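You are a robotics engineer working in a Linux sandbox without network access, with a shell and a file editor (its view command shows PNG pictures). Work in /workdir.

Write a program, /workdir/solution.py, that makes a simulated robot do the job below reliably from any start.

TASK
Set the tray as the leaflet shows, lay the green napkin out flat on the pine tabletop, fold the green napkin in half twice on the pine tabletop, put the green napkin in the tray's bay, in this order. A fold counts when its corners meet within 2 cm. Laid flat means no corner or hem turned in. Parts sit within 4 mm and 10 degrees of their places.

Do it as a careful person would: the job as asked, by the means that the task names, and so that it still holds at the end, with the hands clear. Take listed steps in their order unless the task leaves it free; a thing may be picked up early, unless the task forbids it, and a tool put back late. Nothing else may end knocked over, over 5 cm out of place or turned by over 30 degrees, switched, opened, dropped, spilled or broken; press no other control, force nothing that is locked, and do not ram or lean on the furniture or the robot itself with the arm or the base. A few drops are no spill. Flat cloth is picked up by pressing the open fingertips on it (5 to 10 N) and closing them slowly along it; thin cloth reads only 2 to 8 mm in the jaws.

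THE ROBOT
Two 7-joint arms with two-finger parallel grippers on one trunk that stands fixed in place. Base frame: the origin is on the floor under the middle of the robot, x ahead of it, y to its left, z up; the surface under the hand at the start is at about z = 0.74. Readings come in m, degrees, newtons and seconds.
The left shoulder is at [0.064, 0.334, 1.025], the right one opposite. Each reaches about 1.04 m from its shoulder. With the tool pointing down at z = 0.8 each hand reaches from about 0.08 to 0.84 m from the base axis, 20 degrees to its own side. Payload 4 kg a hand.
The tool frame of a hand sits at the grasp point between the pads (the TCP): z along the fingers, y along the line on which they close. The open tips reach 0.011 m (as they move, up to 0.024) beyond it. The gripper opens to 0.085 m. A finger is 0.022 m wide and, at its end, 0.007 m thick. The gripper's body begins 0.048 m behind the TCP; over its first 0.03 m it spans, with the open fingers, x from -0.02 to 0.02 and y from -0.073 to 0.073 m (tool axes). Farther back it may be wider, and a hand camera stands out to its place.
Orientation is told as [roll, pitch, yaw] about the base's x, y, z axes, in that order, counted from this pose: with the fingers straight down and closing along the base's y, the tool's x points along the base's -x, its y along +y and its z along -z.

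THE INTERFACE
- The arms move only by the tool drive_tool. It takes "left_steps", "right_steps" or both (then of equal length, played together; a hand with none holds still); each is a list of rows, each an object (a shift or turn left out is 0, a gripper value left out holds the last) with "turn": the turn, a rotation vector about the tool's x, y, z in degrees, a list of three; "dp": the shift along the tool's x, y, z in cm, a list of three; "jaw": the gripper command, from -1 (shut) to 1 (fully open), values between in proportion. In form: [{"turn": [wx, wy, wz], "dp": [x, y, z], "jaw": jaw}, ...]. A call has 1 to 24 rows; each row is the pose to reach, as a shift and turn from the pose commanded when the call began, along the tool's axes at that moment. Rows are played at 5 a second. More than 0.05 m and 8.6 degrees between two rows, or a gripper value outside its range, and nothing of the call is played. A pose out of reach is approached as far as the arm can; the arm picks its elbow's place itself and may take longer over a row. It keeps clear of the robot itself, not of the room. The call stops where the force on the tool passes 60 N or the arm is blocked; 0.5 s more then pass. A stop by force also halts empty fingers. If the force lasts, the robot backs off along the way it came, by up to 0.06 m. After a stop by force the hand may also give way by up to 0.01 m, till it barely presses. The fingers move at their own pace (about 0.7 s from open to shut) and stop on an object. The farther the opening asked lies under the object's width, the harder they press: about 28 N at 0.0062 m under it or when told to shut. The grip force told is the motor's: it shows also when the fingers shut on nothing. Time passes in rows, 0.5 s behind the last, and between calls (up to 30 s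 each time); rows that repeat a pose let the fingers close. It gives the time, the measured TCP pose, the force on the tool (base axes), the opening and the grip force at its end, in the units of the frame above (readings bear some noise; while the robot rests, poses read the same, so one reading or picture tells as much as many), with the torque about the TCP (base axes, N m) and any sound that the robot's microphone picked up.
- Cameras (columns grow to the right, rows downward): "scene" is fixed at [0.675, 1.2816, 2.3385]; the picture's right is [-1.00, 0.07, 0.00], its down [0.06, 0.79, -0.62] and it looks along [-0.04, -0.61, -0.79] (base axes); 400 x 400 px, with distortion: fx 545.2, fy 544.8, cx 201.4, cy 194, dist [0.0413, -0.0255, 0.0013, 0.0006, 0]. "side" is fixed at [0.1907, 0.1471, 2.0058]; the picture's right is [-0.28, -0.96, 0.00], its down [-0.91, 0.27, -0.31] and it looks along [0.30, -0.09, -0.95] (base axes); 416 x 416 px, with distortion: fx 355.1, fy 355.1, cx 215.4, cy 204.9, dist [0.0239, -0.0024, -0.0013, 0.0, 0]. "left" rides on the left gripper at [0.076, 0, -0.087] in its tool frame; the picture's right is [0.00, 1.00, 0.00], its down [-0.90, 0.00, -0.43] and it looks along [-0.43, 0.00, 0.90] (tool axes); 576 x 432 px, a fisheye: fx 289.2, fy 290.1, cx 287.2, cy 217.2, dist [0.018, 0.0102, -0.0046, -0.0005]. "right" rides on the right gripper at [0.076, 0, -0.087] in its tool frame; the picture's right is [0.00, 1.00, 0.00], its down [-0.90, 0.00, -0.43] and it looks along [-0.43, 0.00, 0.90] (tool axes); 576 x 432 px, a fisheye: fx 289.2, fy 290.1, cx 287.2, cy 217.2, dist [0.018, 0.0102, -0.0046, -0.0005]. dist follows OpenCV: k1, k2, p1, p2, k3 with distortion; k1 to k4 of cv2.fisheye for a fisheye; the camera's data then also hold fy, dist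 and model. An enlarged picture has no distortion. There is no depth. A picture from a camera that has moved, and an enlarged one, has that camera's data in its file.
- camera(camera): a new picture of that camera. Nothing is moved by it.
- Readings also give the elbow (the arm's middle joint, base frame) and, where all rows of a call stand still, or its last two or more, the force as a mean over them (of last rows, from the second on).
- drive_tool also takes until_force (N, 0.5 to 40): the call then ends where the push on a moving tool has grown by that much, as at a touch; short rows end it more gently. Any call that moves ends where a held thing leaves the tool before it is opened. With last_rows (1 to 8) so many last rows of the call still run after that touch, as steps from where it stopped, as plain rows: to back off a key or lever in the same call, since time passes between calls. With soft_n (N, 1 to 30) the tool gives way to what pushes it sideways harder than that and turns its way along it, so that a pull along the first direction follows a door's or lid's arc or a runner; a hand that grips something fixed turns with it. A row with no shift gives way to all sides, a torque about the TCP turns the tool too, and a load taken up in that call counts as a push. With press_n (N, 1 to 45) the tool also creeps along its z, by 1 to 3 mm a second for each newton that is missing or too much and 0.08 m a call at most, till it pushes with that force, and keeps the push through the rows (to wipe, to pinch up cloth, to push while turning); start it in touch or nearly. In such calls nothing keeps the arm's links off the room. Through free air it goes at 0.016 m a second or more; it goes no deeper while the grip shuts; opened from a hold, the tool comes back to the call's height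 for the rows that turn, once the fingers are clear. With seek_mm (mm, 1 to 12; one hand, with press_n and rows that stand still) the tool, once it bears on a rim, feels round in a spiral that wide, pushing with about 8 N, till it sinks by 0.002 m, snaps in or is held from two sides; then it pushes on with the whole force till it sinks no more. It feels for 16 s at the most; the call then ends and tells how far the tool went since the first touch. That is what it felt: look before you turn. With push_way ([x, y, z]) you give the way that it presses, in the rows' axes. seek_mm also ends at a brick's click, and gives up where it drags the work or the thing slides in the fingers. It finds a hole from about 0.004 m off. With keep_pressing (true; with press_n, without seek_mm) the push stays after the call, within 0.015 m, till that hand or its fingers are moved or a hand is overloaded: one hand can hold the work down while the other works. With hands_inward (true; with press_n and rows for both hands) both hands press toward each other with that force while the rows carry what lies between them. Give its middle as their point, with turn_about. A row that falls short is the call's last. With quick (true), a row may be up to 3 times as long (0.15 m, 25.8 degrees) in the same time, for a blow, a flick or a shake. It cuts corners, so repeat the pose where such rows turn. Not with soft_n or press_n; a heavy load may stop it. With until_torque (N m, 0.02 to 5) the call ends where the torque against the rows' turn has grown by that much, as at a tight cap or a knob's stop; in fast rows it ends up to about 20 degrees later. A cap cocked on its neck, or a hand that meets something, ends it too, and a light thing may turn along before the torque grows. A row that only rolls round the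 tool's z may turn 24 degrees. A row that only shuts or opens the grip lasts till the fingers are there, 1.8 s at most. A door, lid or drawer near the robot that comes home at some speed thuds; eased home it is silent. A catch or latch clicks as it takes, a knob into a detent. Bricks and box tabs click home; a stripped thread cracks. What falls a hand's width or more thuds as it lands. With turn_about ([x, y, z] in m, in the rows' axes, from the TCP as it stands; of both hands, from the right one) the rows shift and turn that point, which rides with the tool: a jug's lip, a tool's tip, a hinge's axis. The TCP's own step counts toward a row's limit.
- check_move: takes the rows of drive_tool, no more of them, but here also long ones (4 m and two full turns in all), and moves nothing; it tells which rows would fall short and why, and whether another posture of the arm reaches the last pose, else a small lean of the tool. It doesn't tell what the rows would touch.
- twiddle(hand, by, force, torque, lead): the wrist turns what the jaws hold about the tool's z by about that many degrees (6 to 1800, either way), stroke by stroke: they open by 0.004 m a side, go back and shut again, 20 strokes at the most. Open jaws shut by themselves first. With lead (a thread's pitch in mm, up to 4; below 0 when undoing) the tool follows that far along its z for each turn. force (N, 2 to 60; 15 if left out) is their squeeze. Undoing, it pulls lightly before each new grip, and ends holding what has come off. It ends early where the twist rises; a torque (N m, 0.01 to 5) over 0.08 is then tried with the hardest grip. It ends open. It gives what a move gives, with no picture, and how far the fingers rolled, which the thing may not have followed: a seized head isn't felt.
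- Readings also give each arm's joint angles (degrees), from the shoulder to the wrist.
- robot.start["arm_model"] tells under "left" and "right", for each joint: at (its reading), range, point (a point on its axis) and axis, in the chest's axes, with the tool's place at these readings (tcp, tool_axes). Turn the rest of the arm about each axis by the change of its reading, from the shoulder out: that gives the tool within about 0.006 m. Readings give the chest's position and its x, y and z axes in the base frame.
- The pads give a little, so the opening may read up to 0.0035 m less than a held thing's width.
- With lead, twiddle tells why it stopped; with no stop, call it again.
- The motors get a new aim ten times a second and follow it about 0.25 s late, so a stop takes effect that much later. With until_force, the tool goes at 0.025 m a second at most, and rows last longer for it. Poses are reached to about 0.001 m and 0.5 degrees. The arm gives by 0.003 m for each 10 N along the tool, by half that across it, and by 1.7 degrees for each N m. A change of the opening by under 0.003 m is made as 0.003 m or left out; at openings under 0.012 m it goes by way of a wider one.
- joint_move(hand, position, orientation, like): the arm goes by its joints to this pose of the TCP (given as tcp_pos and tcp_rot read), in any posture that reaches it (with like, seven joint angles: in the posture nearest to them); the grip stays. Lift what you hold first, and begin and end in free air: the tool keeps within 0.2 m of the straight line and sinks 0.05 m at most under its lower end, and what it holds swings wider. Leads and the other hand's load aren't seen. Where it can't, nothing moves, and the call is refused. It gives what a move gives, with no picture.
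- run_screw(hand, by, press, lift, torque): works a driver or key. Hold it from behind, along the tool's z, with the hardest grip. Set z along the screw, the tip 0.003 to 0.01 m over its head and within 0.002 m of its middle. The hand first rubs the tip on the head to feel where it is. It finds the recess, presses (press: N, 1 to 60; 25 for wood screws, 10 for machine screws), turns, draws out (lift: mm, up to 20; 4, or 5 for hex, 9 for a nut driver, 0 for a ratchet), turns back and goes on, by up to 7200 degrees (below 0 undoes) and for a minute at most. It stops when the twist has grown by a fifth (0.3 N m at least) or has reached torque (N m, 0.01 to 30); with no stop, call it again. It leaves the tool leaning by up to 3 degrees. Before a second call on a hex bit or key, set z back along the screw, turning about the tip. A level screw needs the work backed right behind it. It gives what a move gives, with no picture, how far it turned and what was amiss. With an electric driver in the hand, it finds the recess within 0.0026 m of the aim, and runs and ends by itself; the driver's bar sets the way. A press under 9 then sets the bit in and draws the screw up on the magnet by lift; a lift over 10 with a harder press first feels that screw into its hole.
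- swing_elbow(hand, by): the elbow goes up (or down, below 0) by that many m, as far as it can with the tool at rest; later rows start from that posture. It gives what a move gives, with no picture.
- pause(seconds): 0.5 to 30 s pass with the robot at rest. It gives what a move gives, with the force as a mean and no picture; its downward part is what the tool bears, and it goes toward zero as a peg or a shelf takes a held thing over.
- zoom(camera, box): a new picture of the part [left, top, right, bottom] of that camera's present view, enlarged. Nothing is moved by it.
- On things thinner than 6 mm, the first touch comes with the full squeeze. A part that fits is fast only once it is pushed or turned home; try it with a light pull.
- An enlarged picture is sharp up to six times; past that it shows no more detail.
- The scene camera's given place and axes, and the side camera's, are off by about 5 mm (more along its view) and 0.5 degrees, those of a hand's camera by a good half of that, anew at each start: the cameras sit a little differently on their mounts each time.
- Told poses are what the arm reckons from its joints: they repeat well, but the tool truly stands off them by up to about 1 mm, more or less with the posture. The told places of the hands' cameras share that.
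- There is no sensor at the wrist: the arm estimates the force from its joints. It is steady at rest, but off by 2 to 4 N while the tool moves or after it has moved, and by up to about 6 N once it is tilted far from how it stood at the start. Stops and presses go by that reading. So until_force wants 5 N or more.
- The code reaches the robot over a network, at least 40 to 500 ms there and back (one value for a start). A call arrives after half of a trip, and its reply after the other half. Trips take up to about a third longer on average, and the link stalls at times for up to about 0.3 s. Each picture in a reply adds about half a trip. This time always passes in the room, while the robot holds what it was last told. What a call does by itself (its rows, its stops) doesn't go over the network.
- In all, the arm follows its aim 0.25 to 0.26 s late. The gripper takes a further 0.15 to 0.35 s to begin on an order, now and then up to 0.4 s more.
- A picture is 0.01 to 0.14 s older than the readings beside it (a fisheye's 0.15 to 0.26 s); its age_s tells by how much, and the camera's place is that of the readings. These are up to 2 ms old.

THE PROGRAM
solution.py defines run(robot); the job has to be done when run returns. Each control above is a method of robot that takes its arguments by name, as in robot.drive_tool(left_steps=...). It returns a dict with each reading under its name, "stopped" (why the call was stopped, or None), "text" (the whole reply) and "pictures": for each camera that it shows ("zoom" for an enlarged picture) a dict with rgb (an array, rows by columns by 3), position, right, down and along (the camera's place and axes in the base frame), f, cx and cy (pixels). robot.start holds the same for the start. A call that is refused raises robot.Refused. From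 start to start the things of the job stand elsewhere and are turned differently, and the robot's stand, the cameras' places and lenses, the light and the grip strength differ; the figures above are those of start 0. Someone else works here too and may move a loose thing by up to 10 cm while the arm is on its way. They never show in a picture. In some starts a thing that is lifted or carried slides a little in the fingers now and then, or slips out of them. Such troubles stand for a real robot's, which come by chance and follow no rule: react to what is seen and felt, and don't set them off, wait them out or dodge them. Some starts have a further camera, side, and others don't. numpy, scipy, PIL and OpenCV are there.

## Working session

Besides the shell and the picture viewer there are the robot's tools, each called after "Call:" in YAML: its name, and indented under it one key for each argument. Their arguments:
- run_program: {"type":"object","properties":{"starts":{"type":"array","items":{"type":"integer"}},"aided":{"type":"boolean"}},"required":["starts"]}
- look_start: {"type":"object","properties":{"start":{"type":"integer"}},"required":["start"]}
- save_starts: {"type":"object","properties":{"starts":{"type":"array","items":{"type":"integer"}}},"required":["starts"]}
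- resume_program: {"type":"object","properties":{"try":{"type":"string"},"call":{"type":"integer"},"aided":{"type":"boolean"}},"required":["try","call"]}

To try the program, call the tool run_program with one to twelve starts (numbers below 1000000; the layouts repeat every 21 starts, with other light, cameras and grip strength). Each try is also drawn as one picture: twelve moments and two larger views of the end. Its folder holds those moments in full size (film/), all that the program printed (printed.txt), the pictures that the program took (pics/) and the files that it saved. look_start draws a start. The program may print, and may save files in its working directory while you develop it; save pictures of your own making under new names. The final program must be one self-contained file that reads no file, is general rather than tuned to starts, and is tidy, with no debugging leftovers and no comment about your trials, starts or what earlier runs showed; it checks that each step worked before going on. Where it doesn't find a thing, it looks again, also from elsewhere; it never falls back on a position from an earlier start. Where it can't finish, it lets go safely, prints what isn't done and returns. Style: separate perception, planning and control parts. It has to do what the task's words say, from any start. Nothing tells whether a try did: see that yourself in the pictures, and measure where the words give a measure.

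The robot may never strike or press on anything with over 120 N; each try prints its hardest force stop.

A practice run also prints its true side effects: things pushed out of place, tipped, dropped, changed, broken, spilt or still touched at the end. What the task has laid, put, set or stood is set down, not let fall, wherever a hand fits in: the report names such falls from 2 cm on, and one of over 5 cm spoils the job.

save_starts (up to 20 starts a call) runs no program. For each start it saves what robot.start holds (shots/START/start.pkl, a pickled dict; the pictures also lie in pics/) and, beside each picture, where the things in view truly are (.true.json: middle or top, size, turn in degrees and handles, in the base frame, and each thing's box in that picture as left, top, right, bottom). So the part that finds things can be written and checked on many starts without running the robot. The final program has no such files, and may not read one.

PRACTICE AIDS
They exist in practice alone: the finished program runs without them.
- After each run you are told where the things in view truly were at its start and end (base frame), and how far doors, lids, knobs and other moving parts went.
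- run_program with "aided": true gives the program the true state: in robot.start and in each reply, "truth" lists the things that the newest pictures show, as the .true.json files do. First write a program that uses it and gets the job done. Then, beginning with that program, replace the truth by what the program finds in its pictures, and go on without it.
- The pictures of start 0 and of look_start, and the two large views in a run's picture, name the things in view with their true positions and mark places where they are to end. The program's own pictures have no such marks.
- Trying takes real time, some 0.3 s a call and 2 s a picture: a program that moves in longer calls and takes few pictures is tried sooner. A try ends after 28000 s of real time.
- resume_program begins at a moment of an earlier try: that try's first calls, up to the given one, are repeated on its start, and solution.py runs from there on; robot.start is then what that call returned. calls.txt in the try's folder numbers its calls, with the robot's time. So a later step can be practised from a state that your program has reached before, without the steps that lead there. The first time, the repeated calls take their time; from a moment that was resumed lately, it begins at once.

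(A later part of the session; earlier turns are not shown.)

```bash
cd /workdir; cat src/p4_napkin.py src/q3_folds.py
```

```text
@dataclass(frozen=True, eq=False)
class Sheet:
    """The napkin as it lies: a rectangle, the points seen on its outline, and how much of the rectangle it fills."""
    frame: Frame
    half: np.ndarray
    outline: np.ndarray
    filled: float

    @property
    def middle(self):
        return self.frame.point((0, 0), TABLE_Z)

    def point(self, ahead, left):
        """A point given in shares of the half sides."""
        return self.frame.point(self.half * [ahead, left], TABLE_Z)

    def corner(self, ahead, left):
        """A corner, where the last stretches of its two sides meet."""
        inward = self.half - self.frame.local(self.outline) * [ahead, left]
        ends = [inward[(abs(inward[:, k]) < 0.015) & (abs(inward[:, 1 - k] - 0.04) < 0.03), k] for k in (0, 1)]
        return self.frame.point((self.half - [np.percentile(end, 20) if len(end) > 20 else 0 for end in ends]) * [ahead, left], TABLE_Z)

    def ragged(self):
        """How far the outline strays from the rectangle, as it does at a corner or hem that is turned in."""
        return abs((abs(self.frame.local(self.outline)) - self.half).max(1)).max()

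    def is_flat(self, size):
        """Whether it has its full size and all its corners."""
        tips = [norm(self.outline - self.corner(*signs)[:2]).min() for signs in product((-1, 1), repeat=2)]
        return abs(2 * self.half - size).max() < 0.012 and self.ragged() < 0.018 and max(tips) < 0.012


def napkin_cover(picture, cells, cell, near_edge):
    """Which cells the napkin covers and which are in view. Its green checks tell it from everything else, and its
    cream ones from the tabletop round it."""
    seen = picture.sees(cells)
    green = picture.sample(picture.tint @ GREENNESS, cells) * seen
    pale = picture.sample(picture.tinged(CREAM_TINT), cells)
    checks = ndimage.binary_opening((green > 0.12) & (picture.sample(picture.tint, cells)[..., 0] < -0.1), iterations=2)
    close_by = ndimage.distance_transform_edt(~checks) * cell < 1.6 * CHECK_SIDE
    on_table = seen & (cells[..., 0] > near_edge + 0.004)
    bare = np.float32(on_table & ~close_by)
    sheen = cv2.blur(np.clip(pale, 0, 0.8) * bare, (81, 81)) / (cv2.blur(bare, (81, 81)) + 1e-3)
    cover = ndimage.binary_opening(close_by & ((green > 0.06) | (on_table & (pale > 0.5 + 0.7 * sheen))), iterations=2)
    cover = cv2.morphologyEx(np.uint8(cover), cv2.MORPH_CLOSE, cv2.getStructuringElement(cv2.MORPH_ELLIPSE, (33, 33)))
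    patches, count = ndimage.label(cover)
    sizes = np.bincount(patches[checks], minlength=count + 1)
    return ndimage.binary_fill_holes((patches == sizes.argmax()) & (patches > 0)), seen


def find_napkin(picture, centre, half, near_edge, yaw=0.0):
    """The napkin, where it lies within a level square and is turned by about yaw; or None."""
    cell = 0.001
    cells = Frame(*centre[:2], 0).point(grid((-half, half), (-half, half), cell), centre[2])
    cover, seen = napkin_cover(picture, cells, cell, near_edge)
    if cover.sum() * cell ** 2 < 0.004:
        return None
    rim = cover & ~ndimage.binary_erosion(cover)
    outline = cells[rim & ndimage.binary_erosion(seen, iterations=5)][:, :2]
    if len(outline) < 100:
        return None

    def sides(turn):
        """For each side of a rectangle so turned, its distance from the centre and how many points lie on it."""
        reaches = (outline - centre[:2]) @ unit(turn + np.r_[0:360:90])[:, :2].T
        bins = np.arange(-1.5 * half, 1.5 * half, cell)
        counts = ndimage.gaussian_filter1d(np.array([np.histogram(reach, bins)[0] for reach in reaches.T], float), 2)
        counts *= bins[1:] > reaches.max(0)[:, None] - 0.04
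        return bins[counts.argmax(1)] + cell, counts.max(1)

    turn = max(yaw + np.r_[-45:45:1.5], key=lambda turn: sides(turn)[1].sum())
    turn = max(turn + np.r_[-1.5:1.6:0.25], key=lambda turn: sides(turn)[1].sum())
    reach = sides(turn)[0]
    frame = Frame(*Frame(*centre[:2], turn).point((reach[:2] - reach[2:]) / 2, 0)[:2], turn)
    size = reach[:2] + reach[2:]
    return Sheet(frame, size / 2, outline, cover.sum() * cell ** 2 / max(size.prod(), 1e-4))


# The napkin is moved about under pressing fingertips. To be lifted, its near hem is slid just over the table's
# edge, where the fingers take it by its faces; they then turn it upright and lay it over.

PAIR_GAP, SINGLE_GAP, HEM_GAP = 0.06, 0.075, 0.04
SIDE = {'left': 1, 'right': -1}
HEM_INSET = 0.02


def press_pose(point, heading, gap, lean=(0.0, 0.0)):
    """The pose that has the open fingertips just touching the napkin."""
    q = tips_at(np.r_[point[:2], NAPKIN_Z], heading, lean, gap)
    return shifted(q, abs(tool_axes(q)[2]) @ [0.009, 0.005, 0] * UP)


def pair_poses(frame, spot, spacing, tilt, swing):
    """Both hands on the napkin, to the left and right of a spot on it. The right wrist leans toward its shoulder."""
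    stances = {'left': (frame.yaw + 90, 5), 'right': (frame.yaw - 90 - swing, tilt)}
    return {hand: press_pose(frame.point(np.add(spot, (0, SIDE[hand] * spacing / 2)), 0), heading, PAIR_GAP, lean * unit(heading))
            for hand, (heading, lean) in stances.items()}


def plan_drag(frames, ahead, solids):
    """Poses in which both hands take the open napkin through some places, pressing as far apart as there is room for."""
    outline = hand_points(PAIR_GAP)
    best, least = None, np.inf
    for back, narrower, tilt, swing in product((0, 0.03, 0.06, 0.10), (0, 0.04, 0.08), (20, 27, 33), (0, 30)):
        cost = 6 * (back + narrower) + (tilt + swing) / 200
        if cost < least:
            way = [pair_poses(frame, (ahead - back, narrower / 2), 0.24 - narrower, tilt, swing) for frame in frames]
            strain = max(arm_strain(hand, shifted(q, rise * UP)) for pair in way for hand, q in pair.items() for rise in (0, 0.05))
            room = min(clearance('right', pair['right'], outline, solids) for pair in way)
            cost += strain / 4 + 10 * max(0, strain - 0.9) + 200 * max(0, 0.008 - room)
            if cost < least:
                best, least = way, cost
    return best


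def hem_grips(corners, near_edge, spacing=None):
    """Where the fingertips take the hem: one hand by each corner, or both by the left one, where the layers lie higher."""
    left = np.array([near_edge - 0.0025, corners['left'][1] - HEM_INSET, TABLE_Z])
    if spacing is None:
        return {'left': left, 'right': np.array([left[0], corners['right'][1] + HEM_INSET, TABLE_Z])}
    return {'left': left + 0.0005 * UP, 'right': left + [0, -spacing, 0.004]}


def hem_pose(hand, point, near_edge, turned=0.0, gap=0.0):
    """The pose that has the fingertips on the hem: across it as it lies (turned = 0), or holding it upright (1)."""
    side, slant = SIDE[hand], (56 if near_edge < 0.29 else 50)
    lying = np.r_[side * (90 - slant), 50 * unit(180 - side * slant)[:2]]
    angles = lying + turned * (np.array([side * 90, 0, side * 37]) - lying)
    return tips_at(point, angles[0], angles[1:], gap)


def hem_approach(grips, near_edge):
    """Poses that bring the hands from above to just short of their grips, and last the poses at the grips."""
    return [{hand: hem_pose(hand, grip + [-back, -aside * (hand == 'right'), rise], near_edge, gap=0.02) for hand, grip in grips.items()}
            for back, aside, rise in ((0.01, 0.10, 0.16), (0.02, 0, 0.05), (0.032, 0, 0), (0, 0, 0))]


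def hem_poses(point, spacing, near_edge, turned=1.0, skew=0.0):
    """Both hands holding the hem, to the left and right of a point."""
    return {hand: hem_pose(hand, point + side * np.array([skew, spacing / 2, 0]), near_edge, turned) for hand, side in SIDE.items()}


def fold_arc(y, spacing, near_edge):
    """Poses that lift the hem until it is turned over and bring it most of the way to the far hem."""
    return [hem_poses(np.array([near_edge + ahead, y, NAPKIN_Z + rise]), spacing, near_edge, turned) for ahead, rise, turned in (
        (0, 0.025, 0), (0.01, 0.10, 0.4), (0.02, 0.19, 0.7), (0.04, 0.18, 0.85), (0.08, 0.13, 1), (0.15, 0.075, 1), (0.18, 0.045, 1))]


def mirrored(grip, held_corner, lower_corner):
    """Where a point near a held corner belongs once the fold is made."""
    return lower_corner + (grip - held_corner) * [-1, 1, 0]


def first_landing(targets, y, spacing, near_edge):
    """Where the hands let go of the first fold, given where their grips belong. The hem falls forward as it is
    released, and it cannot be shifted sideways without being skewed, so the two errors are shared."""
    middle, skew = (targets['left'] + targets['right']) / 2, (targets['left'] - targets['right'])[0] / 2
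    share = (skew - (middle[1] - y)) / 2 + 0.0005
    return hem_poses(np.array([middle[0] - 0.015, y - share - 0.002, TABLE_Z + 0.013]), spacing, near_edge, skew=0.9 * share - 0.0035)


def second_landing(targets, y, spacing, near_edge):
    """The same for the second fold, where all corners lie by the left hand."""
    return hem_poses(np.r_[targets['left'][:2] + [-0.014, 0.005 - spacing / 2], TABLE_Z + 0.017], spacing, near_edge)


def straight_wrist(hand, point, heading):
    """The pose that has the fingertips at a point and the hand in line with the forearm."""
    home, lower = SHOULDER[hand] - point, FOREARM + HAND_LENGTH + tip_length(0)
    rise = np.arcsin(home[2] / norm(home)) + np.arccos((home @ home + lower ** 2 - UPPER_ARM ** 2) / (2 * norm(home) * lower))
    return tips_at(point, heading, (90 - np.degrees(rise)) * unit(bearing(home)))


def bay_way(y, spacing, near_edge, tray):
    """Poses that carry the folded napkin, hanging, over the far side of the bay, and poses that lay it down from there.
    The right wrist passes through straight as it rises; passing beside that, it would be wound half a turn."""
    def over_bay(ahead, rise):
        return hem_poses(tray.point(BAY_CENTRE + [ahead, 0.009], TABLE_Z + rise), spacing, near_edge)

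    lift = [hem_poses(np.array([near_edge + ahead, y, TABLE_Z + rise]), spacing, near_edge, turned)
            for ahead, rise, turned in ((0, 0.028, 0), (0.04, 0.10, 0.4), (0.16, 0.21, 1))]
    lift[1]['right'] = straight_wrist('right', np.array([near_edge + 0.04, y - spacing / 2, TABLE_Z + 0.10]), lift[1]['right'][3])
    carry = [over_bay(0.015, 0.21), over_bay(0.098, 0.21), over_bay(0.098, 0.175)]
    return lift + carry, [over_bay(0.098 - 0.156 * k, 0.165 - 0.141 * k ** 1.25) for k in np.linspace(0, 1, 9)]
```

```bash
cd /workdir; cat src/r4_napkin.py src/r9_run.py
```

```text
class NapkinJob:
    """Lays the napkin flat, folds it twice and puts it into the bay."""

    def __init__(self, bench):
        self.bench, self.arms = bench, bench.arms
        self.sheet = self.corners = self.grips = None

    @property
    def edge(self):
        return self.bench.near_edge

    def lay_flat(self):
        """Draws the napkin square onto a free part of the table, until all of it lies there flat.
        Cloth wrinkles ahead of the hands and is drawn smooth behind them, so they press near the hem that leads."""
        tray = self.bench.tray
        y = max(0.35 if self.edge < 0.34 else 0.30, tray.y + 0.42)
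        self.survey(self.sheet.frame if self.sheet else Frame(self.edge + 0.19, tray.y + 0.36, 0), OPEN)
        for _ in range(6):
            now = self.sheet.frame
            on_table = self.sheet.outline[:, 0].min() > self.edge + 0.003
            if on_table and self.sheet.is_flat(OPEN) and abs(now.yaw) < 3 and abs(now.y - y) < 0.02:
                return
            forward = not on_table or now.x < self.edge + 0.2
            goal = Frame(self.edge + (0.21 if forward else 0.185), y, 0)
            clear = Frame(max(now.x, goal.x), now.y + np.clip(goal.y - now.y, -0.02, 0.06), now.yaw)
            self.drag([now, clear, goal], np.clip(3 * (goal.x - now.x), -0.08, 0.08))
            self.survey(goal, OPEN)
        raise Trouble('the napkin does not lie flat')

    def first_fold(self):
        for _ in range(4):
            self.bring_to_edge(OPEN, 0.0135)
            if self.take_hem(None, HEM_GAP) and self.fold(0.006, first_landing):
                return self.check_fold(OPEN, HALVED[::-1])
            self.lay_flat()
        raise Trouble('the hands could not keep hold of the hem')

    def second_fold(self):
        """Turns the halved napkin so that its open side is on the left, and folds its near end over."""
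        edge, now = self.edge, self.sheet.frame
        y = np.interp(edge, [0.27, 0.42], [0.42, 0.35])
        pivot = max(y - 0.08, self.bench.tray.y + 0.325)
        self.slide(now, [Frame(edge + 0.17, pivot, now.yaw), Frame(edge + 0.21, pivot, 30), Frame(edge + 0.22, pivot + 0.01, 60),
                         Frame(edge + 0.22, pivot + 0.025, 90), Frame(edge + 0.21, y, 90)], -90)
        self.survey(Frame(edge + 0.21, y, 0), HALVED)
        for _ in range(4):
            self.bring_to_edge(HALVED, 0.0165)
            if self.take_hem(0.125, HEM_GAP) and self.fold(0.002, second_landing):
                return self.check_fold(HALVED, QUARTERED)
            self.survey(self.sheet.frame, HALVED)
        raise Trouble('the hands could not keep hold of the hem')

    def put_in_bay(self):
        """Turns the folded napkin so that its corners are near and left, takes it there and lays it into the bay."""
        now = self.sheet.frame
        turned = Frame(self.edge + 0.15, now.y, 90)
        self.slide(now, [replace(turned, yaw=now.yaw), turned], -45)
        self.survey(replace(turned, yaw=0), QUARTERED)
        self.look_at_tray()
        for _ in range(4):
            self.bring_to_edge(QUARTERED, 0.017)
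            if self.take_hem(0.10, HEM_GAP + 0.01):
                carry, lay = bay_way(self.grips['left'][1] - 0.05, 0.10, self.edge, self.bench.tray)
                self.arms.move(carry, 0.0, step=0.025, hold=3)
                self.arms.move(lay, 0.0, step=0.016, hold=1)
                self.release(0.022)
                return self.check_bay()
            self.survey(self.sheet.frame, QUARTERED)
        raise Trouble('the hands could not take the folded napkin')

    def stand_by(self):
        """Takes the right hand out of the left one's way."""
        now, aside = self.arms.pose('right'), pose([self.edge + 0.15, -0.10, 0.97], -60, (0, -15))
        if norm((now - aside)[:3]) > 0.01:
            if now[2] < 0.9:
                self.arms.shift(['right'], (0.92 - now[2]) * UP)
            self.arms.reseat('right', aside)
            self.arms.wait(['right'], 1, FULL_GAP)

    def survey(self, guess, size):
        """Looks at the napkin from above, again from elsewhere if it is not where or what it should be."""
        self.stand_by()
        self.sheet, height = None, 0.12 + max(size)
        for turn in (0, 90, -90, 0):
            middle = guess.point((0, 0), NAPKIN_Z)
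            self.bench.view('left', guess.point(box(size / 2 + 0.01, [0]), TABLE_Z), height)
            sheet = find_napkin(self.arms.look('left'), middle, max(size) / 2 + 0.18, self.edge)
            if sheet and abs(2 * sheet.half - size).max() < 0.035 and norm(sheet.middle - middle) < 0.06:
                self.sheet = sheet
                return
            guess = sheet.frame if sheet else Frame(*(middle + 0.2 * unit(turn))[:2], 0)
            height += 0.03
        raise Trouble('the napkin does not show in the shape that it should have')

    def press_along(self, way, gap):
        """Presses the open fingertips on the napkin at the first poses and takes it along through the others."""
        def raised(rise):
            return {hand: shifted(q, rise * UP) for hand, q in way[0].items()}

        arms = self.arms
        arms.move([raised(0.12), raised(0.05), raised(0.002)], gap)
        arms.wait(way[0], 3, press_n=6)
        level = [{hand: shifted(q, (arms.pose(hand) - q)[2] * UP) for hand, q in poses.items()} for poses in way[1:]]
        arms.move(level, gap, step=0.018, press_n=6)
        arms.shift(way[0], 0.05 * UP, gap=gap)

    def drag(self, frames, ahead):
        """Takes the open napkin through some places under both hands."""
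        self.press_along(plan_drag(frames, ahead, self.bench.solids()), PAIR_GAP)

    def slide(self, start, frames, heading, spot=(0, 0)):
        """Takes the folded napkin through some places under the left hand."""
        self.press_along([{'left': press_pose(frame.point(spot, 0), frame.yaw + heading, SINGLE_GAP)} for frame in [start] + frames], SINGLE_GAP)

    def bring_to_edge(self, size, overhang):
        """Slides the napkin until its near hem stands over the table's edge."""
        for _ in range(5):
            left, right = (self.sheet.corner(-1, side) for side in (1, -1))
            excess = self.edge - overhang - np.array([left[0], right[0]])
            if abs(excess[0]) < 0.004 and abs(excess[1]) < (0.004 if size is OPEN else 0.007):
                return
            hem = Frame(*(left + right)[:2] / 2, bearing(left - right) - 90)
            goal = Frame(self.edge - overhang, hem.y, 0)
            if size is OPEN:
                self.drag([hem, goal], 0.13)
            else:
                self.slide(hem, [replace(hem, yaw=0), goal], 0, (min(0.11, size[0] * 0.45), 0))
            self.survey(replace(goal, x=goal.x + size[0] / 2), size)
        raise Trouble("the napkin could not be brought to the table's edge")

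    def holds(self):
        return all(self.arms.grips(hand) and self.arms.gap(hand) > 0.0005 for hand in HANDS)

    def take_hem(self, spacing, gap):
        """Shuts both hands on the hem where it stands over the edge. They back off again if a close look does not show
        its corners there, or if either hand misses it."""
        arms = self.arms
        expected = {hand: self.sheet.corner(-1, SIDE[hand]) for hand in (HANDS[:1] if spacing else HANDS)}
        approach = hem_approach(hem_grips(expected, self.edge, spacing), self.edge)[:-1]
        arms.move({'left': approach[0]['left']}, gap)
        arms.reseat('right', approach[0]['right'])
        arms.move(approach[1:], gap, step=0.03, hold=1)
        self.corners = {hand: self.close_look(hand, corner, -1, 0.015) for hand, corner in expected.items()}
        if all(corner is not None for corner in self.corners.values()):
            self.grips = hem_grips(self.corners, self.edge, spacing)
            arms.move(hem_approach(self.grips, self.edge)[-2:], gap, step=0.012, hold=1)
            arms.shut(HANDS)
            if self.holds():
                return True
        self.back_off(approach, gap)
        return False

    def back_off(self, approach, gap):
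        self.arms.wait(HANDS, 3, gap)
        self.arms.move(approach[::-1], gap, step=0.025)

    def close_look(self, hand, guess, ahead, leeway):
        """The napkin's near or far corner on a hand's side, as that hand's camera shows it close to a guess; or None."""
        sheet = find_napkin(self.arms.look(hand), np.r_[guess[:2], NAPKIN_Z], 0.09, self.edge)
        if sheet and abs(sheet.frame.yaw) < 15 and norm((sheet.corner(ahead, SIDE[hand]) - guess)[:2]) < leeway:
            return sheet.corner(ahead, SIDE[hand])
        return None

    def fold(self, stretch, landing):
        """Lays the held hem over onto the far one; tells whether the hands had hold of it all the way."""
        grips = self.grips
        y, spacing = (grips['left'][1] + grips['right'][1]) / 2, grips['left'][1] - grips['right'][1] + stretch
        arc = fold_arc(y, spacing, self.edge)
        self.arms.move(arc, 0.0, step=0.02, hold=1)
        if not self.holds():
            self.arms.move(arc[-2::-1], 0.0, step=0.02)
            self.back_off(hem_approach(grips, self.edge)[:-1], HEM_GAP)
            return False
        targets = {hand: mirrored(grips[hand], corner, self.far_corner(hand, corner[1])) for hand, corner in self.corners.items()}
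        self.arms.move(landing(targets, y, spacing, self.edge), 0.0, step=0.01, hold=1)
        self.release(0.018)
        return True

    def far_corner(self, hand, y):
        for _ in range(3):
            corner = self.close_look(hand, np.array([self.edge + 0.245, y, NAPKIN_Z]), 1, 0.05)
            if corner is not None:
                return corner
            self.arms.shift(HANDS, [-0.015, 0, 0.01], gap=0.0, step=0.01, hold=1)
        raise Trouble("the napkin's far corner does not show")

    def release(self, gap):
        """Opens the fingers a little and draws them off the hem."""
        arms = self.arms
        arms.wait(HANDS, 4, gap)
        arms.move({hand: shifted(arms.pose(hand), -0.036 * tool_axes(arms.pose(hand))[:, 2]) for hand in HANDS}, gap, step=0.012)
        arms.shift(HANDS, 0.08 * UP, gap=gap, hold=1)

    def check_fold(self, before, after):
        self.survey(Frame(self.edge + 0.16, self.sheet.frame.y, 0), after)

    def look_at_tray(self):
        self.bench.view('right', self.bench.tray.point(box(TRAY_HALF, [0]), TRAY_TOP), 0.33)
        picture = self.arms.look('right')
        if not self.bench.check_tray(picture):
            picture = self.bench.locate_tray()
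        self.stand_by()
        return picture

    def check_bay(self):
        self.arms.shift(HANDS, 0.06 * UP)
        self.arms.move({'left': REST['left']}, FULL_GAP)
        self.stand_by()
        picture, tray = self.look_at_tray(), self.bench.tray
        self.sheet = find_napkin(picture, tray.point(BAY_CENTRE, BAY_Z + 0.008), 0.2, 9)
        if not self.sheet or (abs(tray.local(self.sheet.outline) - BAY_CENTRE) > BAY_HALF + 0.005).any():
            raise Trouble('the napkin does not lie within the bay')


def let_go(arms):
    """Lowers what a hand still holds until it bears, opens the fingers and raises the hands."""
    for hand in HANDS:
        try:
            if arms.grips(hand):
                arms.shift([hand], min(0, TABLE_Z + 0.02 - arms.pose(hand)[2]) * UP, step=0.005, until_force=6)
                arms.wait([hand], 4, arms.gap(hand) + 0.015)
            arms.shift([hand], max(0, TABLE_Z + 0.16 - arms.pose(hand)[2]) * UP, step=0.02)
        except Trouble as trouble:
            print(f'The {hand} hand could not be taken clear: {trouble}.')


def run(robot):
    arms = Arms(robot)
    bench = Bench(arms)
    napkin = NapkinJob(bench)
    steps = [('finding the things', bench.get_bearings), ('setting the tray', TrayJob(bench).run),
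             ('laying the napkin flat', napkin.lay_flat), ('the first fold', napkin.first_fold),
             ('the second fold', napkin.second_fold), ('putting the napkin in the bay', napkin.put_in_bay)]
    for index, (_, step) in enumerate(steps):
        try:
            step()
        except Trouble as trouble:
            let_go(arms)
            print(f'Stopped because {trouble}. Not done: {", ".join(name for name, _ in steps[index:])}.')
            return
```

```bash
cd /workdir; cat src/p2_tray.py src/p3_parts.py src/q1_poses.py
```

```text
def tray_contours(picture, origin, axes):
    height = TRAY_TOP - TABLE_Z
    rims = [ring(radius, height) + [x, y, 0] for x, y, radius in WELLS]
    rims += [box(SLOT_HALF, [height]) + [*SLOT, 0], box(BAY_HALF, [height]) + [*BAY_CENTRE, 0]]
    outline = silhouette(picture, picture.tint[..., 0] / 0.12, origin + box(TRAY_HALF, [0, height]) @ axes.T, 0.004)
    shade = picture.shade / 0.2
    return [outline] + [contour_round(picture, shade, origin + rim @ axes.T, 0.003, False) for rim in rims]


def fit_tray(pictures, tray, reach, camera=None, movable=True):
    """The tray's place near a guess, and how well the pictures bear it out."""
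    origin, axes, support = fit_body(
        lambda *place: [contour for picture in pictures for contour in tray_contours(picture, *place)],
        tray.point((0, 0), TABLE_Z), yaw_axes(tray.yaw), np.array([0.02, 0.02, 0, 0, 0, 5]) * movable,
        np.r_[np.geomspace(reach, 0.002, 5), 0.0015, 0.0015], camera)
    return Frame(*origin[:2], bearing(axes[:, 0])), support


def find_tray(picture):
    """The tray anywhere in a picture, or None."""
    cell, best, most = 0.004, None, 0.4
    inner = np.round(2 * TRAY_HALF / cell).astype(int)
    walnut = np.clip(picture.tinged(WALNUT_TINT), 0, 1)
    for yaw in np.r_[-40:41:4]:
        cells = Frame(*picture.position[:2], yaw).point(grid((-0.5, 0.5), (-0.6, 0.6), cell), TRAY_TOP)
        votes = (2 * picture.sample(walnut, cells) - 1) * picture.sees(cells)
        inside, around = (ndimage.uniform_filter(votes, size, mode='constant') * size.prod() for size in (inner, inner + 8))
        score = (2 * inside - around) / inner.prod()
        if score.max() > most:
            best, most = Frame(*cells[argmax(score)][:2], yaw), score.max()
    return best and fit_tray([picture], best, 0.015)[0]


def find_leaflet(picture, tray):
    """The near right corner of the leaflet's stand behind the tray, or None."""
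    cells = tray.point(grid((0.185, 0.42), (-0.30, 0.30), 0.002), TABLE_Z)
    paper = ndimage.binary_opening((picture.sample(picture.tinged(PAPER_TINT), cells) > 0.4) & picture.sees(cells), np.ones((4, 4)))
    patches, count = ndimage.label(paper)
    sizes = np.bincount(patches.ravel())[1:]
    if not count or sizes.max() < 1500:
        return None
    corner = np.percentile(tray.local(cells[patches == sizes.argmax() + 1]), 0.3, axis=0) - 0.002
    return Frame(*tray.point(corner, 0)[:2], tray.yaw)


def table_edge(picture, origin, outward, half):
    """How far the tabletop reaches from a point on it toward a bearing, judged over a stretch of its edge; or None."""
    cell = 0.001
    cells = Frame(*origin[:2], outward).point(grid((0, 0.55), (-half, half), cell)[:, ::4], TABLE_Z)
    colours = np.dstack([picture.sample(picture.tint, cells), picture.sample(picture.shade, cells) / 3])
    change = norm(ndimage.gaussian_filter(colours, (2, 1, 0), order=(1, 0, 0))) * 5
    pine = ndimage.uniform_filter1d(np.float32(norm(colours[..., :2]) < 0.06), 9, axis=0)
    seen = ndimage.minimum_filter1d(picture.sees(cells), 13, axis=0)
    count = np.maximum(seen.sum(1), seen.shape[1] / 3)
    share = ((change > 0.04) * seen * np.roll(pine, 7, axis=0)).sum(1) / count
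    if share.max() < 0.5:
        return None
    first = np.argmax(share > 0.8 * share.max())
    return (first + np.argmax((np.minimum(change, 0.5) * seen).sum(1)[first:first + 8])) * cell


def shape_of(kind):
    if kind is CARD:
        return box((0.0013, CARD.radius + 0.0007), [0, CARD.height + 0.0007])
    return np.vstack([ring(radius, z) for radius, z in kind.profile])


def part_contours(picture, part, hidden):
    """The edges of a part's tint, leaving out what lies under a height over its foot."""
    image = np.clip(picture.tinged(part.kind.tint), -0.7, 1.3)
    if part.kind in (CUP, SALT, PEPPER):
        image += (1.3 - image) * picture.glare
    outline = silhouette(picture, image, part.points(shape_of(part.kind)), 0.0012)
    shown = (outline.points - part.foot) @ part.axes[:, 2] > hidden - 0.0005
    return [replace(outline, points=outline.points[shown], across=outline.across[shown])]


def fit_part(picture, part, freedom, reach, hidden=0.0):
    """A part's place near a guess; freedom is as for fit_body."""
    origin, axes, support = fit_body(
        lambda *place: part_contours(picture, Part(part.kind, *place), hidden), part.foot, part.axes, np.array(freedom),
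        np.r_[np.geomspace(reach, 0.002, 4), 0.0015], tolerance=0.0012)
    return Part(part.kind, origin, axes, support)


def fit_standing(picture, part, reach):
    """The same for a part on the table, where a candle's side takes the table's tint and the card's foot is in its block."""
    hidden = {CANDLE: 0.045, CARD: 0.010}.get(part.kind, 0.0)
    return fit_part(picture, part, [0.02, 0.02, 0, 0, 0, 15 * (part.kind is CARD)], reach, hidden)


def pumpkin_turn(picture, part, expected=None):
    """The yaw at which a pumpkin's grooves best match the notches in its outline and the creases on its top."""
    bearings = np.arange(360.0)

    def round_about(image, radii, heights):
        return picture.sample(image, part.foot + np.array([unit(bearings) * r + z * UP for r, z in zip(radii, heights)])).mean(0)

    def ripple(wave):
        return direction(wave - ndimage.gaussian_filter1d(wave, 10, mode='wrap') + 1e-9)

    lit = np.clip((picture.shade - np.median(picture.sample(picture.shade, part.foot + ring(0.012, 0.032))) + 0.9) / 0.5, 0, 1)
    body = ripple(round_about(np.float32(np.clip(picture.tinged(part.kind.tint), 0, 1) * lit), np.linspace(0.016, 0.021, 11), [0.018] * 11))
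    if part.kind is WHITE_PUMPKIN:
        body = (body + ripple(round_about(picture.shade, np.linspace(0.011, 0.0155, 10), np.linspace(0.0333, 0.0303, 10)))) / 2
    grooves = ripple(np.exp(-(wrap(bearings[:, None] - part.kind.grooves) / 5) ** 2).sum(1))
    match = np.array([-body @ np.roll(grooves, turn) for turn in range(360)])
    return wrap(np.argmax(match if expected is None else match + 0.06 * (abs(wrap(bearings - expected)) < 12)))


def has_stem(picture, part):
    top = part.foot + part.kind.height * UP
    middle = picture.sample(picture.shade, Frame(*top[:2], 0).point(grid((-0.006, 0.0061), (-0.006, 0.0061), 0.001), top[2]))
    return np.percentile(picture.sample(picture.shade, top + ring(0.011, 0)), 30) - ndimage.gaussian_filter(middle, 1.5).min() > 0.25


def shaker_brightness(picture, part):
    """How much brighter a shaker's filling is than the table round it."""
    around = unit(np.r_[0:360:6])
    facing = around[around @ direction(picture.position - part.foot) > -0.05]
    filling = part.foot + np.array([facing * 0.0152 + z * UP for z in (0.040, 0.042, 0.044)])
    return np.median(picture.sample(picture.shade, filling)) - np.median(picture.sample(picture.shade, part.foot + around * 0.04))


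def spot_parts(picture, kind, centre, half):
    """Parts of a kind that a picture shows standing within a level square, the surest first."""
    cell = 0.002
    x, y = np.moveaxis(grid((-0.042, 0.043), (-0.042, 0.043), cell), -1, 0)
    if kind is CARD:
        top, turns = CARD.height, np.r_[-90:90:6]
    else:
        (radius, top), turns = max(kind.profile), [0]
    cells = Frame(*centre[:2], 0).point(grid((-half - 0.04, half + 0.04), (-half - 0.04, half + 0.04), cell), centre[2] + top)
    view, seen = picture.sample(picture.likeness(kind.tint), cells), picture.sees(cells)

    def mean(mask):
        return cv2.filter2D(view * seen, -1, np.float32(mask / mask.sum()))

    scores = []
    for turn in turns:
        if kind is CARD:
            across, along = np.moveaxis(Frame(0, 0, turn).local(np.dstack([x, y])), -1, 0)
            line, short = abs(across) < 0.0016, abs(along) < 0.027
            flanks = [mean(short & (abs(across - side) < 0.0016)) for side in (-0.006, 0.006)]
            scores.append(mean(line & short) - mean(line & (abs(along) > 0.033)) - np.minimum(*flanks))
        else:
            scores.append(mean(np.hypot(x, y) < radius) - mean(abs(np.hypot(x, y) - radius - 0.006) < 0.004))
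    score, turn = np.max(scores, axis=0) * seen * (abs(cells - centre)[..., :2].max(-1) < half), np.argmax(scores, axis=0)
    found = []
    for peak in zip(*np.nonzero((score == ndimage.maximum_filter(score, 15)) & (score > 0.25))):
        part = fit_standing(picture, Part(kind, cells[peak] - top * UP, yaw_axes(turns[turn[peak]])), 0.008)
        in_view = picture.sees(part.points(shape_of(kind))).mean()
        if kind in (CANDLE, WHITE_PUMPKIN) and has_stem(picture, part) != (kind is WHITE_PUMPKIN):
            continue
        if part.support * in_view > (0.8 if kind is CARD else 0.63):
            found.append(replace(part, support=part.support * in_view))
    return sorted(found, key=lambda part: -part.support)


def spot_all(picture, centre, half):
    """All parts that stand within a square on the table. Kinds that others can be taken for come first."""
    found = []
    for kind in (CUP, ORANGE_PUMPKIN, SALT, CANDLE, WHITE_PUMPKIN, CARD):
        for part in spot_parts(picture, kind, np.r_[centre[:2], CARD_FOOT if kind is CARD else TABLE_Z], half):
            if apart(part, found):
                found.append(replace(part, kind=PEPPER) if kind is SALT and shaker_brightness(picture, part) < -0.35 else part)
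    return found


def spot_in_tray(picture, kind, centre, half, tray):
    """Parts of a kind that stand on the tray, in its bay or in one of its seats."""
    found = []
    for level in (SEAT_Z, TRAY_TOP, BAY_Z):
        for part in spot_parts(picture, kind, np.r_[centre[:2], level], half):
            if floor_at(tray.local(part.foot), kind) == level and apart(part, found):
                found.append(part)
    return found


def apart(part, others):
    return all(norm((part.foot - other.foot)[:2]) > 0.025 for other in others)


def floor_at(spot, kind):
    """The height of what a part of a kind stands on, at a spot given in the tray's axes."""
    if (abs(spot) > TRAY_HALF + 0.005).any():
        return TABLE_Z
    if (abs(spot - BAY_CENTRE) < BAY_HALF).all():
        return BAY_Z
    seats = [(*SLOT, CARD.radius + 0.002)] if kind is CARD else WELLS
    return SEAT_Z if any(norm(spot - (x, y)) < radius - kind.radius + 0.003 for x, y, radius in seats) else TRAY_TOP


def fit_held(picture, part):
    """A part's place in the fingers near a guess, whose height is taken as known."""
    fitted = fit_part(picture, part, [0.002, 0.002, 0, 0, 1.5, 4] if part.kind is CARD else [0.002, 0.002, 0, 0, 0, 0], 0.004)
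    return replace(fitted, axes=yaw_axes(fitted.yaw))


def fit_seated(picture, place, tray):
    """The part that shows in a seat, and whether it sits there as it should."""
    goal = place.part(tray)
    part = fit_part(picture, goal, [0.005, 0.005, 0, 0, 0, 5 * (goal.kind is CARD)], 0.004, place.rim - place.floor)
    if part.kind.grooves:
        part = replace(part, axes=yaw_axes(pumpkin_turn(picture, part, goal.yaw)))
    return part, part.support > 0.5 and norm(part.foot - goal.foot) < 0.0035 and abs(wrap(part.yaw - goal.yaw)) < 7


# ======================================================================================================
# Planning
# ======================================================================================================
# A pose is [x, y, z, heading, lean x, lean y]: the TCP, the direction of the camera's side of the hand, and
# how far the wrist leans from upright toward +x and +y.

def pose(point, heading=0.0, lean=(0.0, 0.0)):
    return np.r_[point, heading, lean[:2]].astype(float)


REST = {'left': pose([0.46, 0.38, 1.05]), 'right': pose([0.46, -0.30, 1.05])}


def shifted(q, offset):
    return q + np.r_[offset, 0, 0, 0]


def tool_axes(q):
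    lean = Rot.from_rotvec([-q[5], q[4], 0], degrees=True)
    return (lean * Rot.from_euler('z', q[3], degrees=True)).as_matrix() * [1, -1, -1]


def pose_of(point, axes, near_heading):
    back = -axes[:, 2]
    lean = unit(bearing(back)) * np.degrees(np.arctan2(norm(back[:2]), back[2]))
    heading = bearing(Rot.from_rotvec([lean[1], -lean[0], 0], degrees=True).apply(axes[:, 0]))
    return pose(point, near_heading + wrap(heading - near_heading), lean)


def tips_at(point, heading, lean=(0.0, 0.0), gap=0.0, inset=0.0):
    """The pose that has the point between the fingers, inset behind their tips."""
    q = pose(point, heading, lean)
    return shifted(q, -tool_axes(q)[:, 2] * (tip_length(gap) - inset))


def posture(hand, q):
    """Joint angles for a pose with the elbow straight up, and the wrist's distance from the shoulder."""
    axes = tool_axes(q)
    wrist = q[:3] - HAND_LENGTH * axes[:, 2] - SHOULDER[hand]
    span = norm(wrist)
    d = np.clip(span, 0.15, UPPER_ARM + FOREARM - 1e-4)
    azimuth = bearing(wrist)
    rise = np.arccos((UPPER_ARM ** 2 + d ** 2 - FOREARM ** 2) / (2 * UPPER_ARM * d))
    shoulder = np.degrees(np.arctan2(norm(wrist[:2]), wrist[2]) - rise)
    elbow = np.degrees(np.arccos((d ** 2 - UPPER_ARM ** 2 - FOREARM ** 2) / (2 * UPPER_ARM * FOREARM)))
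    forearm = Rot.from_euler('ZY', [azimuth, shoulder + elbow], degrees=True).as_matrix()
    relative = forearm.T @ axes
    swivel, bend = bearing(relative[:, 2]), np.degrees(np.arccos(np.clip(relative[2, 2], -1, 1)))
    if abs(swivel) > 90:
        swivel, bend = wrap(swivel + 180), -bend
    roll = bearing((Rot.from_euler('ZY', [swivel, bend], degrees=True).as_matrix().T @ relative)[:, 0])
    plain_roll = azimuth - q[3]
    roll = plain_roll + wrap(roll + 180 - plain_roll)
    side = 1 if hand == 'left' else -1
    return np.array([-side * azimuth, shoulder, 0, elbow, side * swivel, bend, side * roll]), span


def arm_strain(hand, q):
    """0 for a comfortable pose; 1 and more for one that the arm should not be sent to."""
    joints, span = posture(hand, q)
    return max(0, (span - 0.66) / 0.058, (0.33 - span) / 0.06, (abs(joints[5]) - 95) / 17, (28 - joints[5]) / 16,
               (abs(joints[6]) - 110) / 45)


def elbow_of(hand, q):
    """Where the elbow is when it stands straight up."""
    joints = posture(hand, q)[0]
    return SHOULDER[hand] + UPPER_ARM * Rot.from_euler('ZY', [joints[0] * (-1 if hand == 'left' else 1), joints[1]], degrees=True).apply(UP)


def smooth_paths(starts, goals, step, hold):
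    """Rows that take the hands together through their way points, starting and ending gently."""
    ways = {hand: np.vstack([starts[hand], goal]) for hand, goal in goals.items()}
    legs = [np.diff(way, axis=0) for way in ways.values()]
    lengths = np.max([np.maximum(norm(leg[:, :3]) / step, norm(leg[:, 3:]) / 8) for leg in legs], axis=0)
    knots = np.r_[0, np.cumsum(lengths + 1e-6)]
    count = int(np.ceil(knots[-1]))
    speed = np.r_[0.5, np.ones(count), 0.5] if count > 2 else np.ones(count)
    stations = np.r_[np.cumsum(speed) / speed.sum(), np.ones(hold)] * knots[-1]
    return {hand: np.array([np.interp(stations, knots, column) for column in way.T]).T for hand, way in ways.items()}


def in_open_view(local):
    """Whether points, given in a hand camera's axes, show in its picture clear of the open fingers."""
    flat = local[..., :2]
    u, v = np.moveaxis(flat / (norm(flat)[..., None] + 1e-9) * np.arctan2(norm(flat), local[..., 2])[..., None], -1, 0)
    return (np.hypot(u, v) < 0.95) & (v > -0.70) & ((v < 0.10) | ((abs(u) < 0.27) & (v < 0.52)))


def view_pose(hand, points, height, heading, clearance=None):
    """A reachable pose whose camera, that high over the points, sees them from as nearly above as it can."""
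    points = np.atleast_2d(points)
    middle = points.mean(0)
    home = bearing(SHOULDER[hand] - middle)
    best, least = None, np.inf
    for back in (0, 0.03, 0.06, 0.10, 0.15, 0.20, 0.26):
        eye = middle + back * unit(home) + height * UP
        for pitch in (0, -12, -24):
            for lean in (0, 10, 20, 30, 40, -15):
                q = pose(eye, heading, pitch * unit(heading) + lean * unit(home))
                axes = tool_axes(q)
                q[:3] -= axes @ CAMERA_SEAT
                local = (points - eye) @ axes @ CAMERA_AXES
                off_centre = norm(local.mean(0)[:2] / local.mean(0)[2] - [0, -0.2])
                cost = 20 * (1 - in_open_view(local).mean()) + 6 * back / height + 2 * off_centre + norm(q[4:]) / 100
                if cost >= least:
                    continue
                strain = arm_strain(hand, q)
                if strain < 1 and cost + strain / 2 < least and (clearance is None or clearance(q) > 0.02):
                    best, least = q, cost + strain / 2
    return best
```

```bash
cd /workdir; cat src/q2_grasps.py src/r1_arms.py
```

```text
def hand_points(gap):
    """Points on the outside of the hand, its camera and the wrist, in the hand's own axes."""
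    wrist = [ring(radius, -back, 12) for back, radius in ((0.10, 0.05), (0.14, 0.055), (0.19, 0.065), (0.25, 0.05), (0.31, 0.06))]
    return np.vstack(hand_pieces(gap) + wrist + [CAMERA_SEAT + box((0.023, 0.022), [-0.03, 0.015])])


@dataclass(frozen=True)
class Solid:
    """An upright box with rounded corners. Without sides it is a cylinder, with a taper a wedge."""
    frame: Frame
    half: tuple
    radius: float
    top: float
    taper: float = 0.0

    def beside(self, points):
        """How far points lie to the side of it."""
        outside = abs(self.frame.local(points)) - self.half
        outside[..., 0] = (outside[..., 0] + self.taper * (points[..., 2] - TABLE_Z)) / np.hypot(1, self.taper)
        return norm(np.maximum(outside, 0)) + np.minimum(outside.max(-1), 0) - self.radius

    def distance(self, points):
        flat, above = self.beside(points), points[..., 2] - self.top
        return np.hypot(np.maximum(flat, 0), np.maximum(above, 0)) + np.minimum(np.maximum(flat, above), 0)


def tray_solids(tray):
    """The tray's floor, the block that holds the seats, and the three walls of the bay."""
    def slab(low, high, top=TRAY_TOP):
        return Solid(Frame(*tray.point(np.add(low, high) / 2, 0)[:2], tray.yaw), np.subtract(high, low) / 2, 0, top)

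    (x, y), (near, right), (far, left) = TRAY_HALF, BAY_CENTRE - BAY_HALF, BAY_CENTRE + BAY_HALF
    return [slab((-x, -y), (x, y), BAY_Z), slab((far, -y), (x, y)), slab((-x, -y), (near, y)), slab((-x, -y), (x, right)), slab((-x, left), (x, y))]


def hull_of(kind):
    """Points round the foot and the top of a part."""
    if kind is CARD:
        return np.array([(0, y, z) for y in np.linspace(-1, 1, 7) * CARD.radius for z in (0, CARD.height)])
    return np.vstack([ring(kind.radius, z, 12) for z in (0, kind.height)] + [np.zeros(3)])


def solid_of(part):
    top = part.points(shape_of(part.kind))[:, 2].max()
    if part.kind is CARD:
        return Solid(Frame(*part.foot[:2], part.yaw), (0.001, CARD.radius), 0, top)
    return Solid(Frame(*part.foot[:2], 0), (0, 0), part.kind.radius, top)


def leaflet_solid(corner):
    middle = Frame(*corner.point(LEAFLET_HALF, 0)[:2], corner.yaw)
    return Solid(middle, LEAFLET_HALF, 0, TABLE_Z + LEAFLET_HEIGHT, LEAFLET_HALF[0] / LEAFLET_HEIGHT)


def wall_beyond(right_edge):
    return Solid(Frame(0, right_edge - WALL_GAP - 1, 0), (2, 1), 0, 2)


def clearance(hand, q, outline, solids):
    """How far a hand and its elbow keep from the solids. The arm swings its elbow to the right as the hand turns left."""
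    elbow = elbow_of(hand, q)
    elbow[1] -= ELBOW_ROOM + 0.0008 * max(0, q[3] - bearing(elbow - SHOULDER[hand]))
    points = np.vstack([q[:3] + outline @ tool_axes(q).T, elbow])
    return min(points[:, 2].min() - TABLE_Z + 0.008, *(solid.distance(points).min() for solid in solids))


def route(hand, start, goal, outline, solids):
    """Way points for a hand that keep it clear of the solids, by as small a detour as will do."""
    def cost(way):
        poses = np.vstack([np.linspace(a, b, 7)[1:] for a, b in zip([start] + way, way)])
        crowding = sum(max(0, 0.02 - clearance(hand, q, outline, solids)) for q in poses) / len(way)
        strain = max(arm_strain(hand, q) for q in poses)
        return 20 * crowding + norm(np.diff([start] + way, axis=0)[:, :3]).sum() + 10 * max(0, strain - 1)

    detours = [np.array([-back, 0, rise]) for back in (0, 0.05, 0.10, 0.16) for rise in (0, 0.05, 0.10)][1:]
    if cost([goal]) < norm((goal - start)[:3]) + 0.02:
        return [goal]
    return min([[goal]] + [[shifted((start + goal) / 2, detour), goal] for detour in detours]
               + [[shifted(start, detour), shifted(goal, detour), goal] for detour in detours], key=cost)


def low_route(start, goal, outline, held, solids, edges):
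    """Way points that carry a held part round or just over the solids and away from the table's near and right edges,
    so that it has not far to fall. Under it there is always room to slide down a little in the fingers."""
    length = norm((goal - start)[:2])
    share = np.linspace(0, 1, 4 + int(length / 0.012))[:, None]
    straight, aside = start + share * (goal - start), np.r_[unit(bearing(goal - start) + 90), 0, 0, 0]
    turned = np.array([tool_axes(q).T for q in straight])
    sag = (HEADROOM - 0.008) * UP
    offsets = np.concatenate([outline @ turned, held.points(hull_of(held.kind)) @ turned - sag], axis=1)
    low, tall = ([solid for solid in solids if (solid.top > TABLE_Z + 0.15) == high] for high in (False, True))
    ways = []
    for bow, twist in product(np.linspace(-0.12, 0.12, 9), np.linspace(-0.05, 0.05, 5)):
        way = straight + aside * min(1, length / 0.2) * (bow * np.sin(np.pi * share) + twist * np.sin(2 * np.pi * share))
        points = way[:, None, :3] + offsets
        floor = np.max([np.where(solid.beside(points) < 0.011, solid.top, TABLE_Z) for solid in low], axis=0)
        heights = (floor - offsets[..., 2]).max(1) + 0.008
        heights = np.minimum(np.maximum.accumulate(heights), np.maximum.accumulate(heights[::-1])[::-1])
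        steps = np.r_[0, norm(np.diff(way[:, :2], axis=0))]
        way[:, 2] = (ndimage.maximum_filter1d(heights, 3) - abs(steps.cumsum()[:, None] - steps.cumsum())).max(1)
        feet = way[:, :3] + held.foot @ turned
        exposed = np.clip(1 - (feet[:, :2] - edges).min(1) / 0.1, 0, None)
        ways.append((steps @ (((feet[:, 2] - TABLE_Z) / 0.05) ** 2 + 0.3 + 4 * exposed), way))
    best, least = None, np.inf
    for cost, way in sorted(ways, key=lambda pair: pair[0]):
        if cost < least:
            cost += sum(40 * max(0, 0.012 - clearance('right', q, outline, tall)) + 10 * max(0, arm_strain('right', q) - 1) for q in way[::2])
            if cost < least:
                best, least = way, cost
    return np.vstack([best, goal])


@dataclass(frozen=True)
class Grasp:
    """How the hand takes a part: the width between its pads, its heading at the pick, its pitch, and its turn on the way."""
    width: float
    heading: float
    pitch: float
    turn: float = 0.0

    @property
    def open_gap(self):
        return max(self.width + 0.011, 0.02)

    @property
    def loose_gap(self):
        return max(self.width + 0.006, 0.013)

    def pose(self, part):
        return tips_at(part.foot + part.kind.grip * UP, self.heading, self.pitch * unit(self.heading), self.width, inset=0.011)


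def stance_cost(part, grasp, outline, solids):
    """How awkward it is to hold a part thus; infinite where the arm or the neighbours forbid it."""
    q = grasp.pose(part)
    strain = max(arm_strain('right', shifted(q, rise * UP)) for rise in (0, CARRY_RISE))
    if strain >= 1:
        return np.inf
    room = clearance('right', q, outline, solids)
    return np.inf if room < 0.002 else strain ** 2 + 4 * max(0, 1 - room / 0.012) ** 2


def plan_grasp(part, goal, solids):
    """The least awkward grasp that serves both to pick a part up and to set it down at its goal, or None.
    A card may be taken by its edges or by its faces."""
    ways = [(2 * part.kind.radius, np.r_[-150:181:10])]
    if part.kind is CARD:
        ways = [(2 * CARD.radius, part.yaw + np.r_[-180, 0, 180]), (0.002, part.yaw + np.r_[-90, 90])]
    turn = wrap(goal.yaw - part.yaw)
    turns = [turn, turn - 360 * np.sign(turn)] if part.kind is CARD or part.kind.grooves else [None]
    best, least = None, np.inf
    for pitch, (width, headings) in product((0, -10, -20, 10, -28, 20, -35, -42, 30, 38, -50, -57), ways):
        cost = (pitch / 25) ** 2 * (2 if pitch > 0 else 1)
        if cost >= least:
            continue
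        grasps = [Grasp(width, heading, pitch) for heading in headings]
        pick_outline, place_outline = hand_points(grasps[0].open_gap), hand_points(grasps[0].loose_gap)
        picks = np.array([stance_cost(part, grasp, pick_outline, solids) for grasp in grasps])
        for turn in turns:
            ends = headings + (turn or 0)
            places = np.array([stance_cost(goal, Grasp(width, heading, pitch), place_outline, solids) for heading in ends])
            total = cost + picks[:, None] + places + (abs(ends - headings[:, None]) + abs(ends - goal.yaw)) / 200
            if turn is not None:
                total = np.where(np.eye(len(headings)), total, np.inf)
            i, j = argmax(-total)
            if total[i, j] < least:
                best, least = replace(grasps[i], turn=ends[j] - headings[i]), total[i, j]
    return best


def in_hand(part, q):
    """A part's place in the axes of a hand that holds it."""
    axes = tool_axes(q)
    return replace(part, foot=(part.foot - q[:3]) @ axes, axes=axes.T @ part.axes)


def in_room(held, q):
    axes = tool_axes(q)
    return replace(held, foot=q[:3] + axes @ held.foot, axes=axes @ held.axes)


def pose_for(held, goal, near_heading):
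    """The pose that brings a held part to a goal."""
    axes = goal.axes @ held.axes.T
    return pose_of(goal.foot - axes @ held.foot, axes, near_heading)


# ======================================================================================================
# Control
# ======================================================================================================

class Arms:
    """Moves the hands through poses and takes pictures with their cameras."""

    def __init__(self, robot):
        self.robot = robot
        self.reading = robot.start
        self.heading = dict.fromkeys(HANDS, 0.0)
        self.camera = {hand: Camera(np.zeros(6)) for hand in HANDS}

    def call(self, control, **arguments):
        try:
            return getattr(self.robot, control)(**arguments)
        except self.robot.Refused as refusal:
            raise Trouble(f'{control} was refused: {refusal}') from None

    def pose(self, hand):
        axes = Rot.from_euler('xyz', self.reading[hand + '_tcp_rot'], degrees=True).as_matrix() * [-1, 1, -1]
        return pose_of(self.reading[hand + '_tcp_pos'], axes, self.heading[hand])

    def gap(self, hand):
        return self.reading[hand + '_finger_gap']

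    def grips(self, hand):
        return self.reading[hand + '_grasp_force'] > 12

    def stopped(self):
        return self.reading['stopped'] or ''

    def lost(self):
        return 'held thing' in self.stopped()

    def play(self, paths, gap=None, **options):
        """Plays rows of poses, in as many calls as they need, up to the first stop."""
        base = {hand: self.pose(hand) for hand in paths}
        jaw = {} if gap is None else {'jaw': float(np.clip(2 * gap / FULL_GAP - 1, -1, 1))}
        count = len(next(iter(paths.values())))
        for rows in np.array_split(np.arange(count), -(-count // 24)):
            steps = {}
            for hand, path in paths.items():
                back = tool_axes(base[hand]).T
                steps[hand + '_steps'] = [
                    dict(dp=(100 * back @ (path[row][:3] - base[hand][:3])).tolist(),
                         turn=Rot.from_matrix(back @ tool_axes(path[row])).as_rotvec(degrees=True).tolist(), **jaw)
                    for row in rows]
                self.heading[hand] = (base[hand][3] + path[rows[-1]][3]) / 2
                base[hand] = path[rows[-1]]
            self.reading = self.call('drive_tool', **steps, **options)
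            for hand in paths:
                self.heading[hand] = self.pose(hand)[3]
                if options:
                    base[hand] = self.pose(hand)
            if self.stopped() or any(norm((self.pose(hand) - base[hand])[:3]) > 0.02 for hand in paths):
                break

    def move(self, goals, gap=None, step=0.04, hold=0, **options):
        """Takes hands through poses: {hand: pose or poses}, or a list of such with one pose a hand. It ends early,
        without complaint, at a touch that the options ask for or, unless a gap is set, where a held thing is lost."""
        if isinstance(goals, list):
            goals = {hand: [goal[hand] for goal in goals] for hand in goals[0]}
        goals = {hand: np.atleast_2d(goal) for hand, goal in goals.items()}
        paths = smooth_paths({hand: self.pose(hand) for hand in goals}, goals, step, hold)
        for _ in range(4):
            self.play(paths, gap, **options)
            if gap is None or not self.lost():
                break
            done = np.argmin(sum(norm((path - self.pose(hand)) / [1, 1, 1, 300, 300, 300]) for hand, path in paths.items()))
            paths = {hand: path[done:] for hand, path in paths.items()}
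        for hand, goal in goals.items():
            if norm((self.pose(hand) - goal[-1])[:3]) > 0.015 and not (options or self.lost()):
                raise Trouble(f'the {hand} hand fell short of its goal: {self.stopped() or "out of reach"}')

    def shift(self, hands, offset, **options):
        self.move({hand: shifted(self.pose(hand), offset) for hand in hands}, **options)

    def wait(self, hands, rows, gap=None, **options):
        self.play({hand: [self.pose(hand)] * rows for hand in hands}, gap, **options)

    def shut(self, hands):
        for rows in (3, 1, 1, 1):
            self.wait(hands, rows, 0.0)
            if not self.stopped() and all(self.grips(hand) for hand in hands):
                return

    def reseat(self, hand, q):
        """Goes to a pose in free air by the joints, so that the elbow ends up and the wrist unwound."""
        turn = Rot.from_matrix(tool_axes(q) * [-1, 1, -1]).as_euler('xyz', degrees=True)
        self.reading = self.call('joint_move', hand=hand, position=q[:3].tolist(), orientation=turn.tolist(),
                                 like=posture(hand, q)[0].tolist())
        self.heading[hand] = q[3]

    def raise_elbow(self, hand, tolerance=0.06):
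        if norm(self.reading[hand + '_elbow'] - elbow_of(hand, self.pose(hand))) > tolerance:
            self.reading = self.call('swing_elbow', hand=hand, by=0.2)

    def look(self, hand):
        return self._picture(hand, self.call('camera', camera=hand)['pictures'][hand])

    def zoom(self, hand, points):
        """An enlarged picture of the part of the hand camera's view that holds the points."""
        axes = tool_axes(self.pose(hand)) @ CAMERA_AXES
        view = self._picture(hand, {**self.robot.start['pictures'][hand], **dict(zip(('right', 'down', 'along'), axes.T))})
        pixels = view.project(np.reshape(points, (-1, 3)))
        half = np.clip(np.ptp(pixels, axis=0).max() / 2, 20, view.height / 2)
        middle = np.clip((pixels.min(0) + pixels.max(0)) / 2, half, [view.width - half, view.height - half])
        return self._picture(hand, self.call('zoom', camera=hand, box=np.r_[middle - half, middle + half].tolist())['pictures']['zoom'])

    def _picture(self, hand, data):
        return Picture(data, self.camera[hand], self.pose(hand)[:3], self.gap(hand))
```

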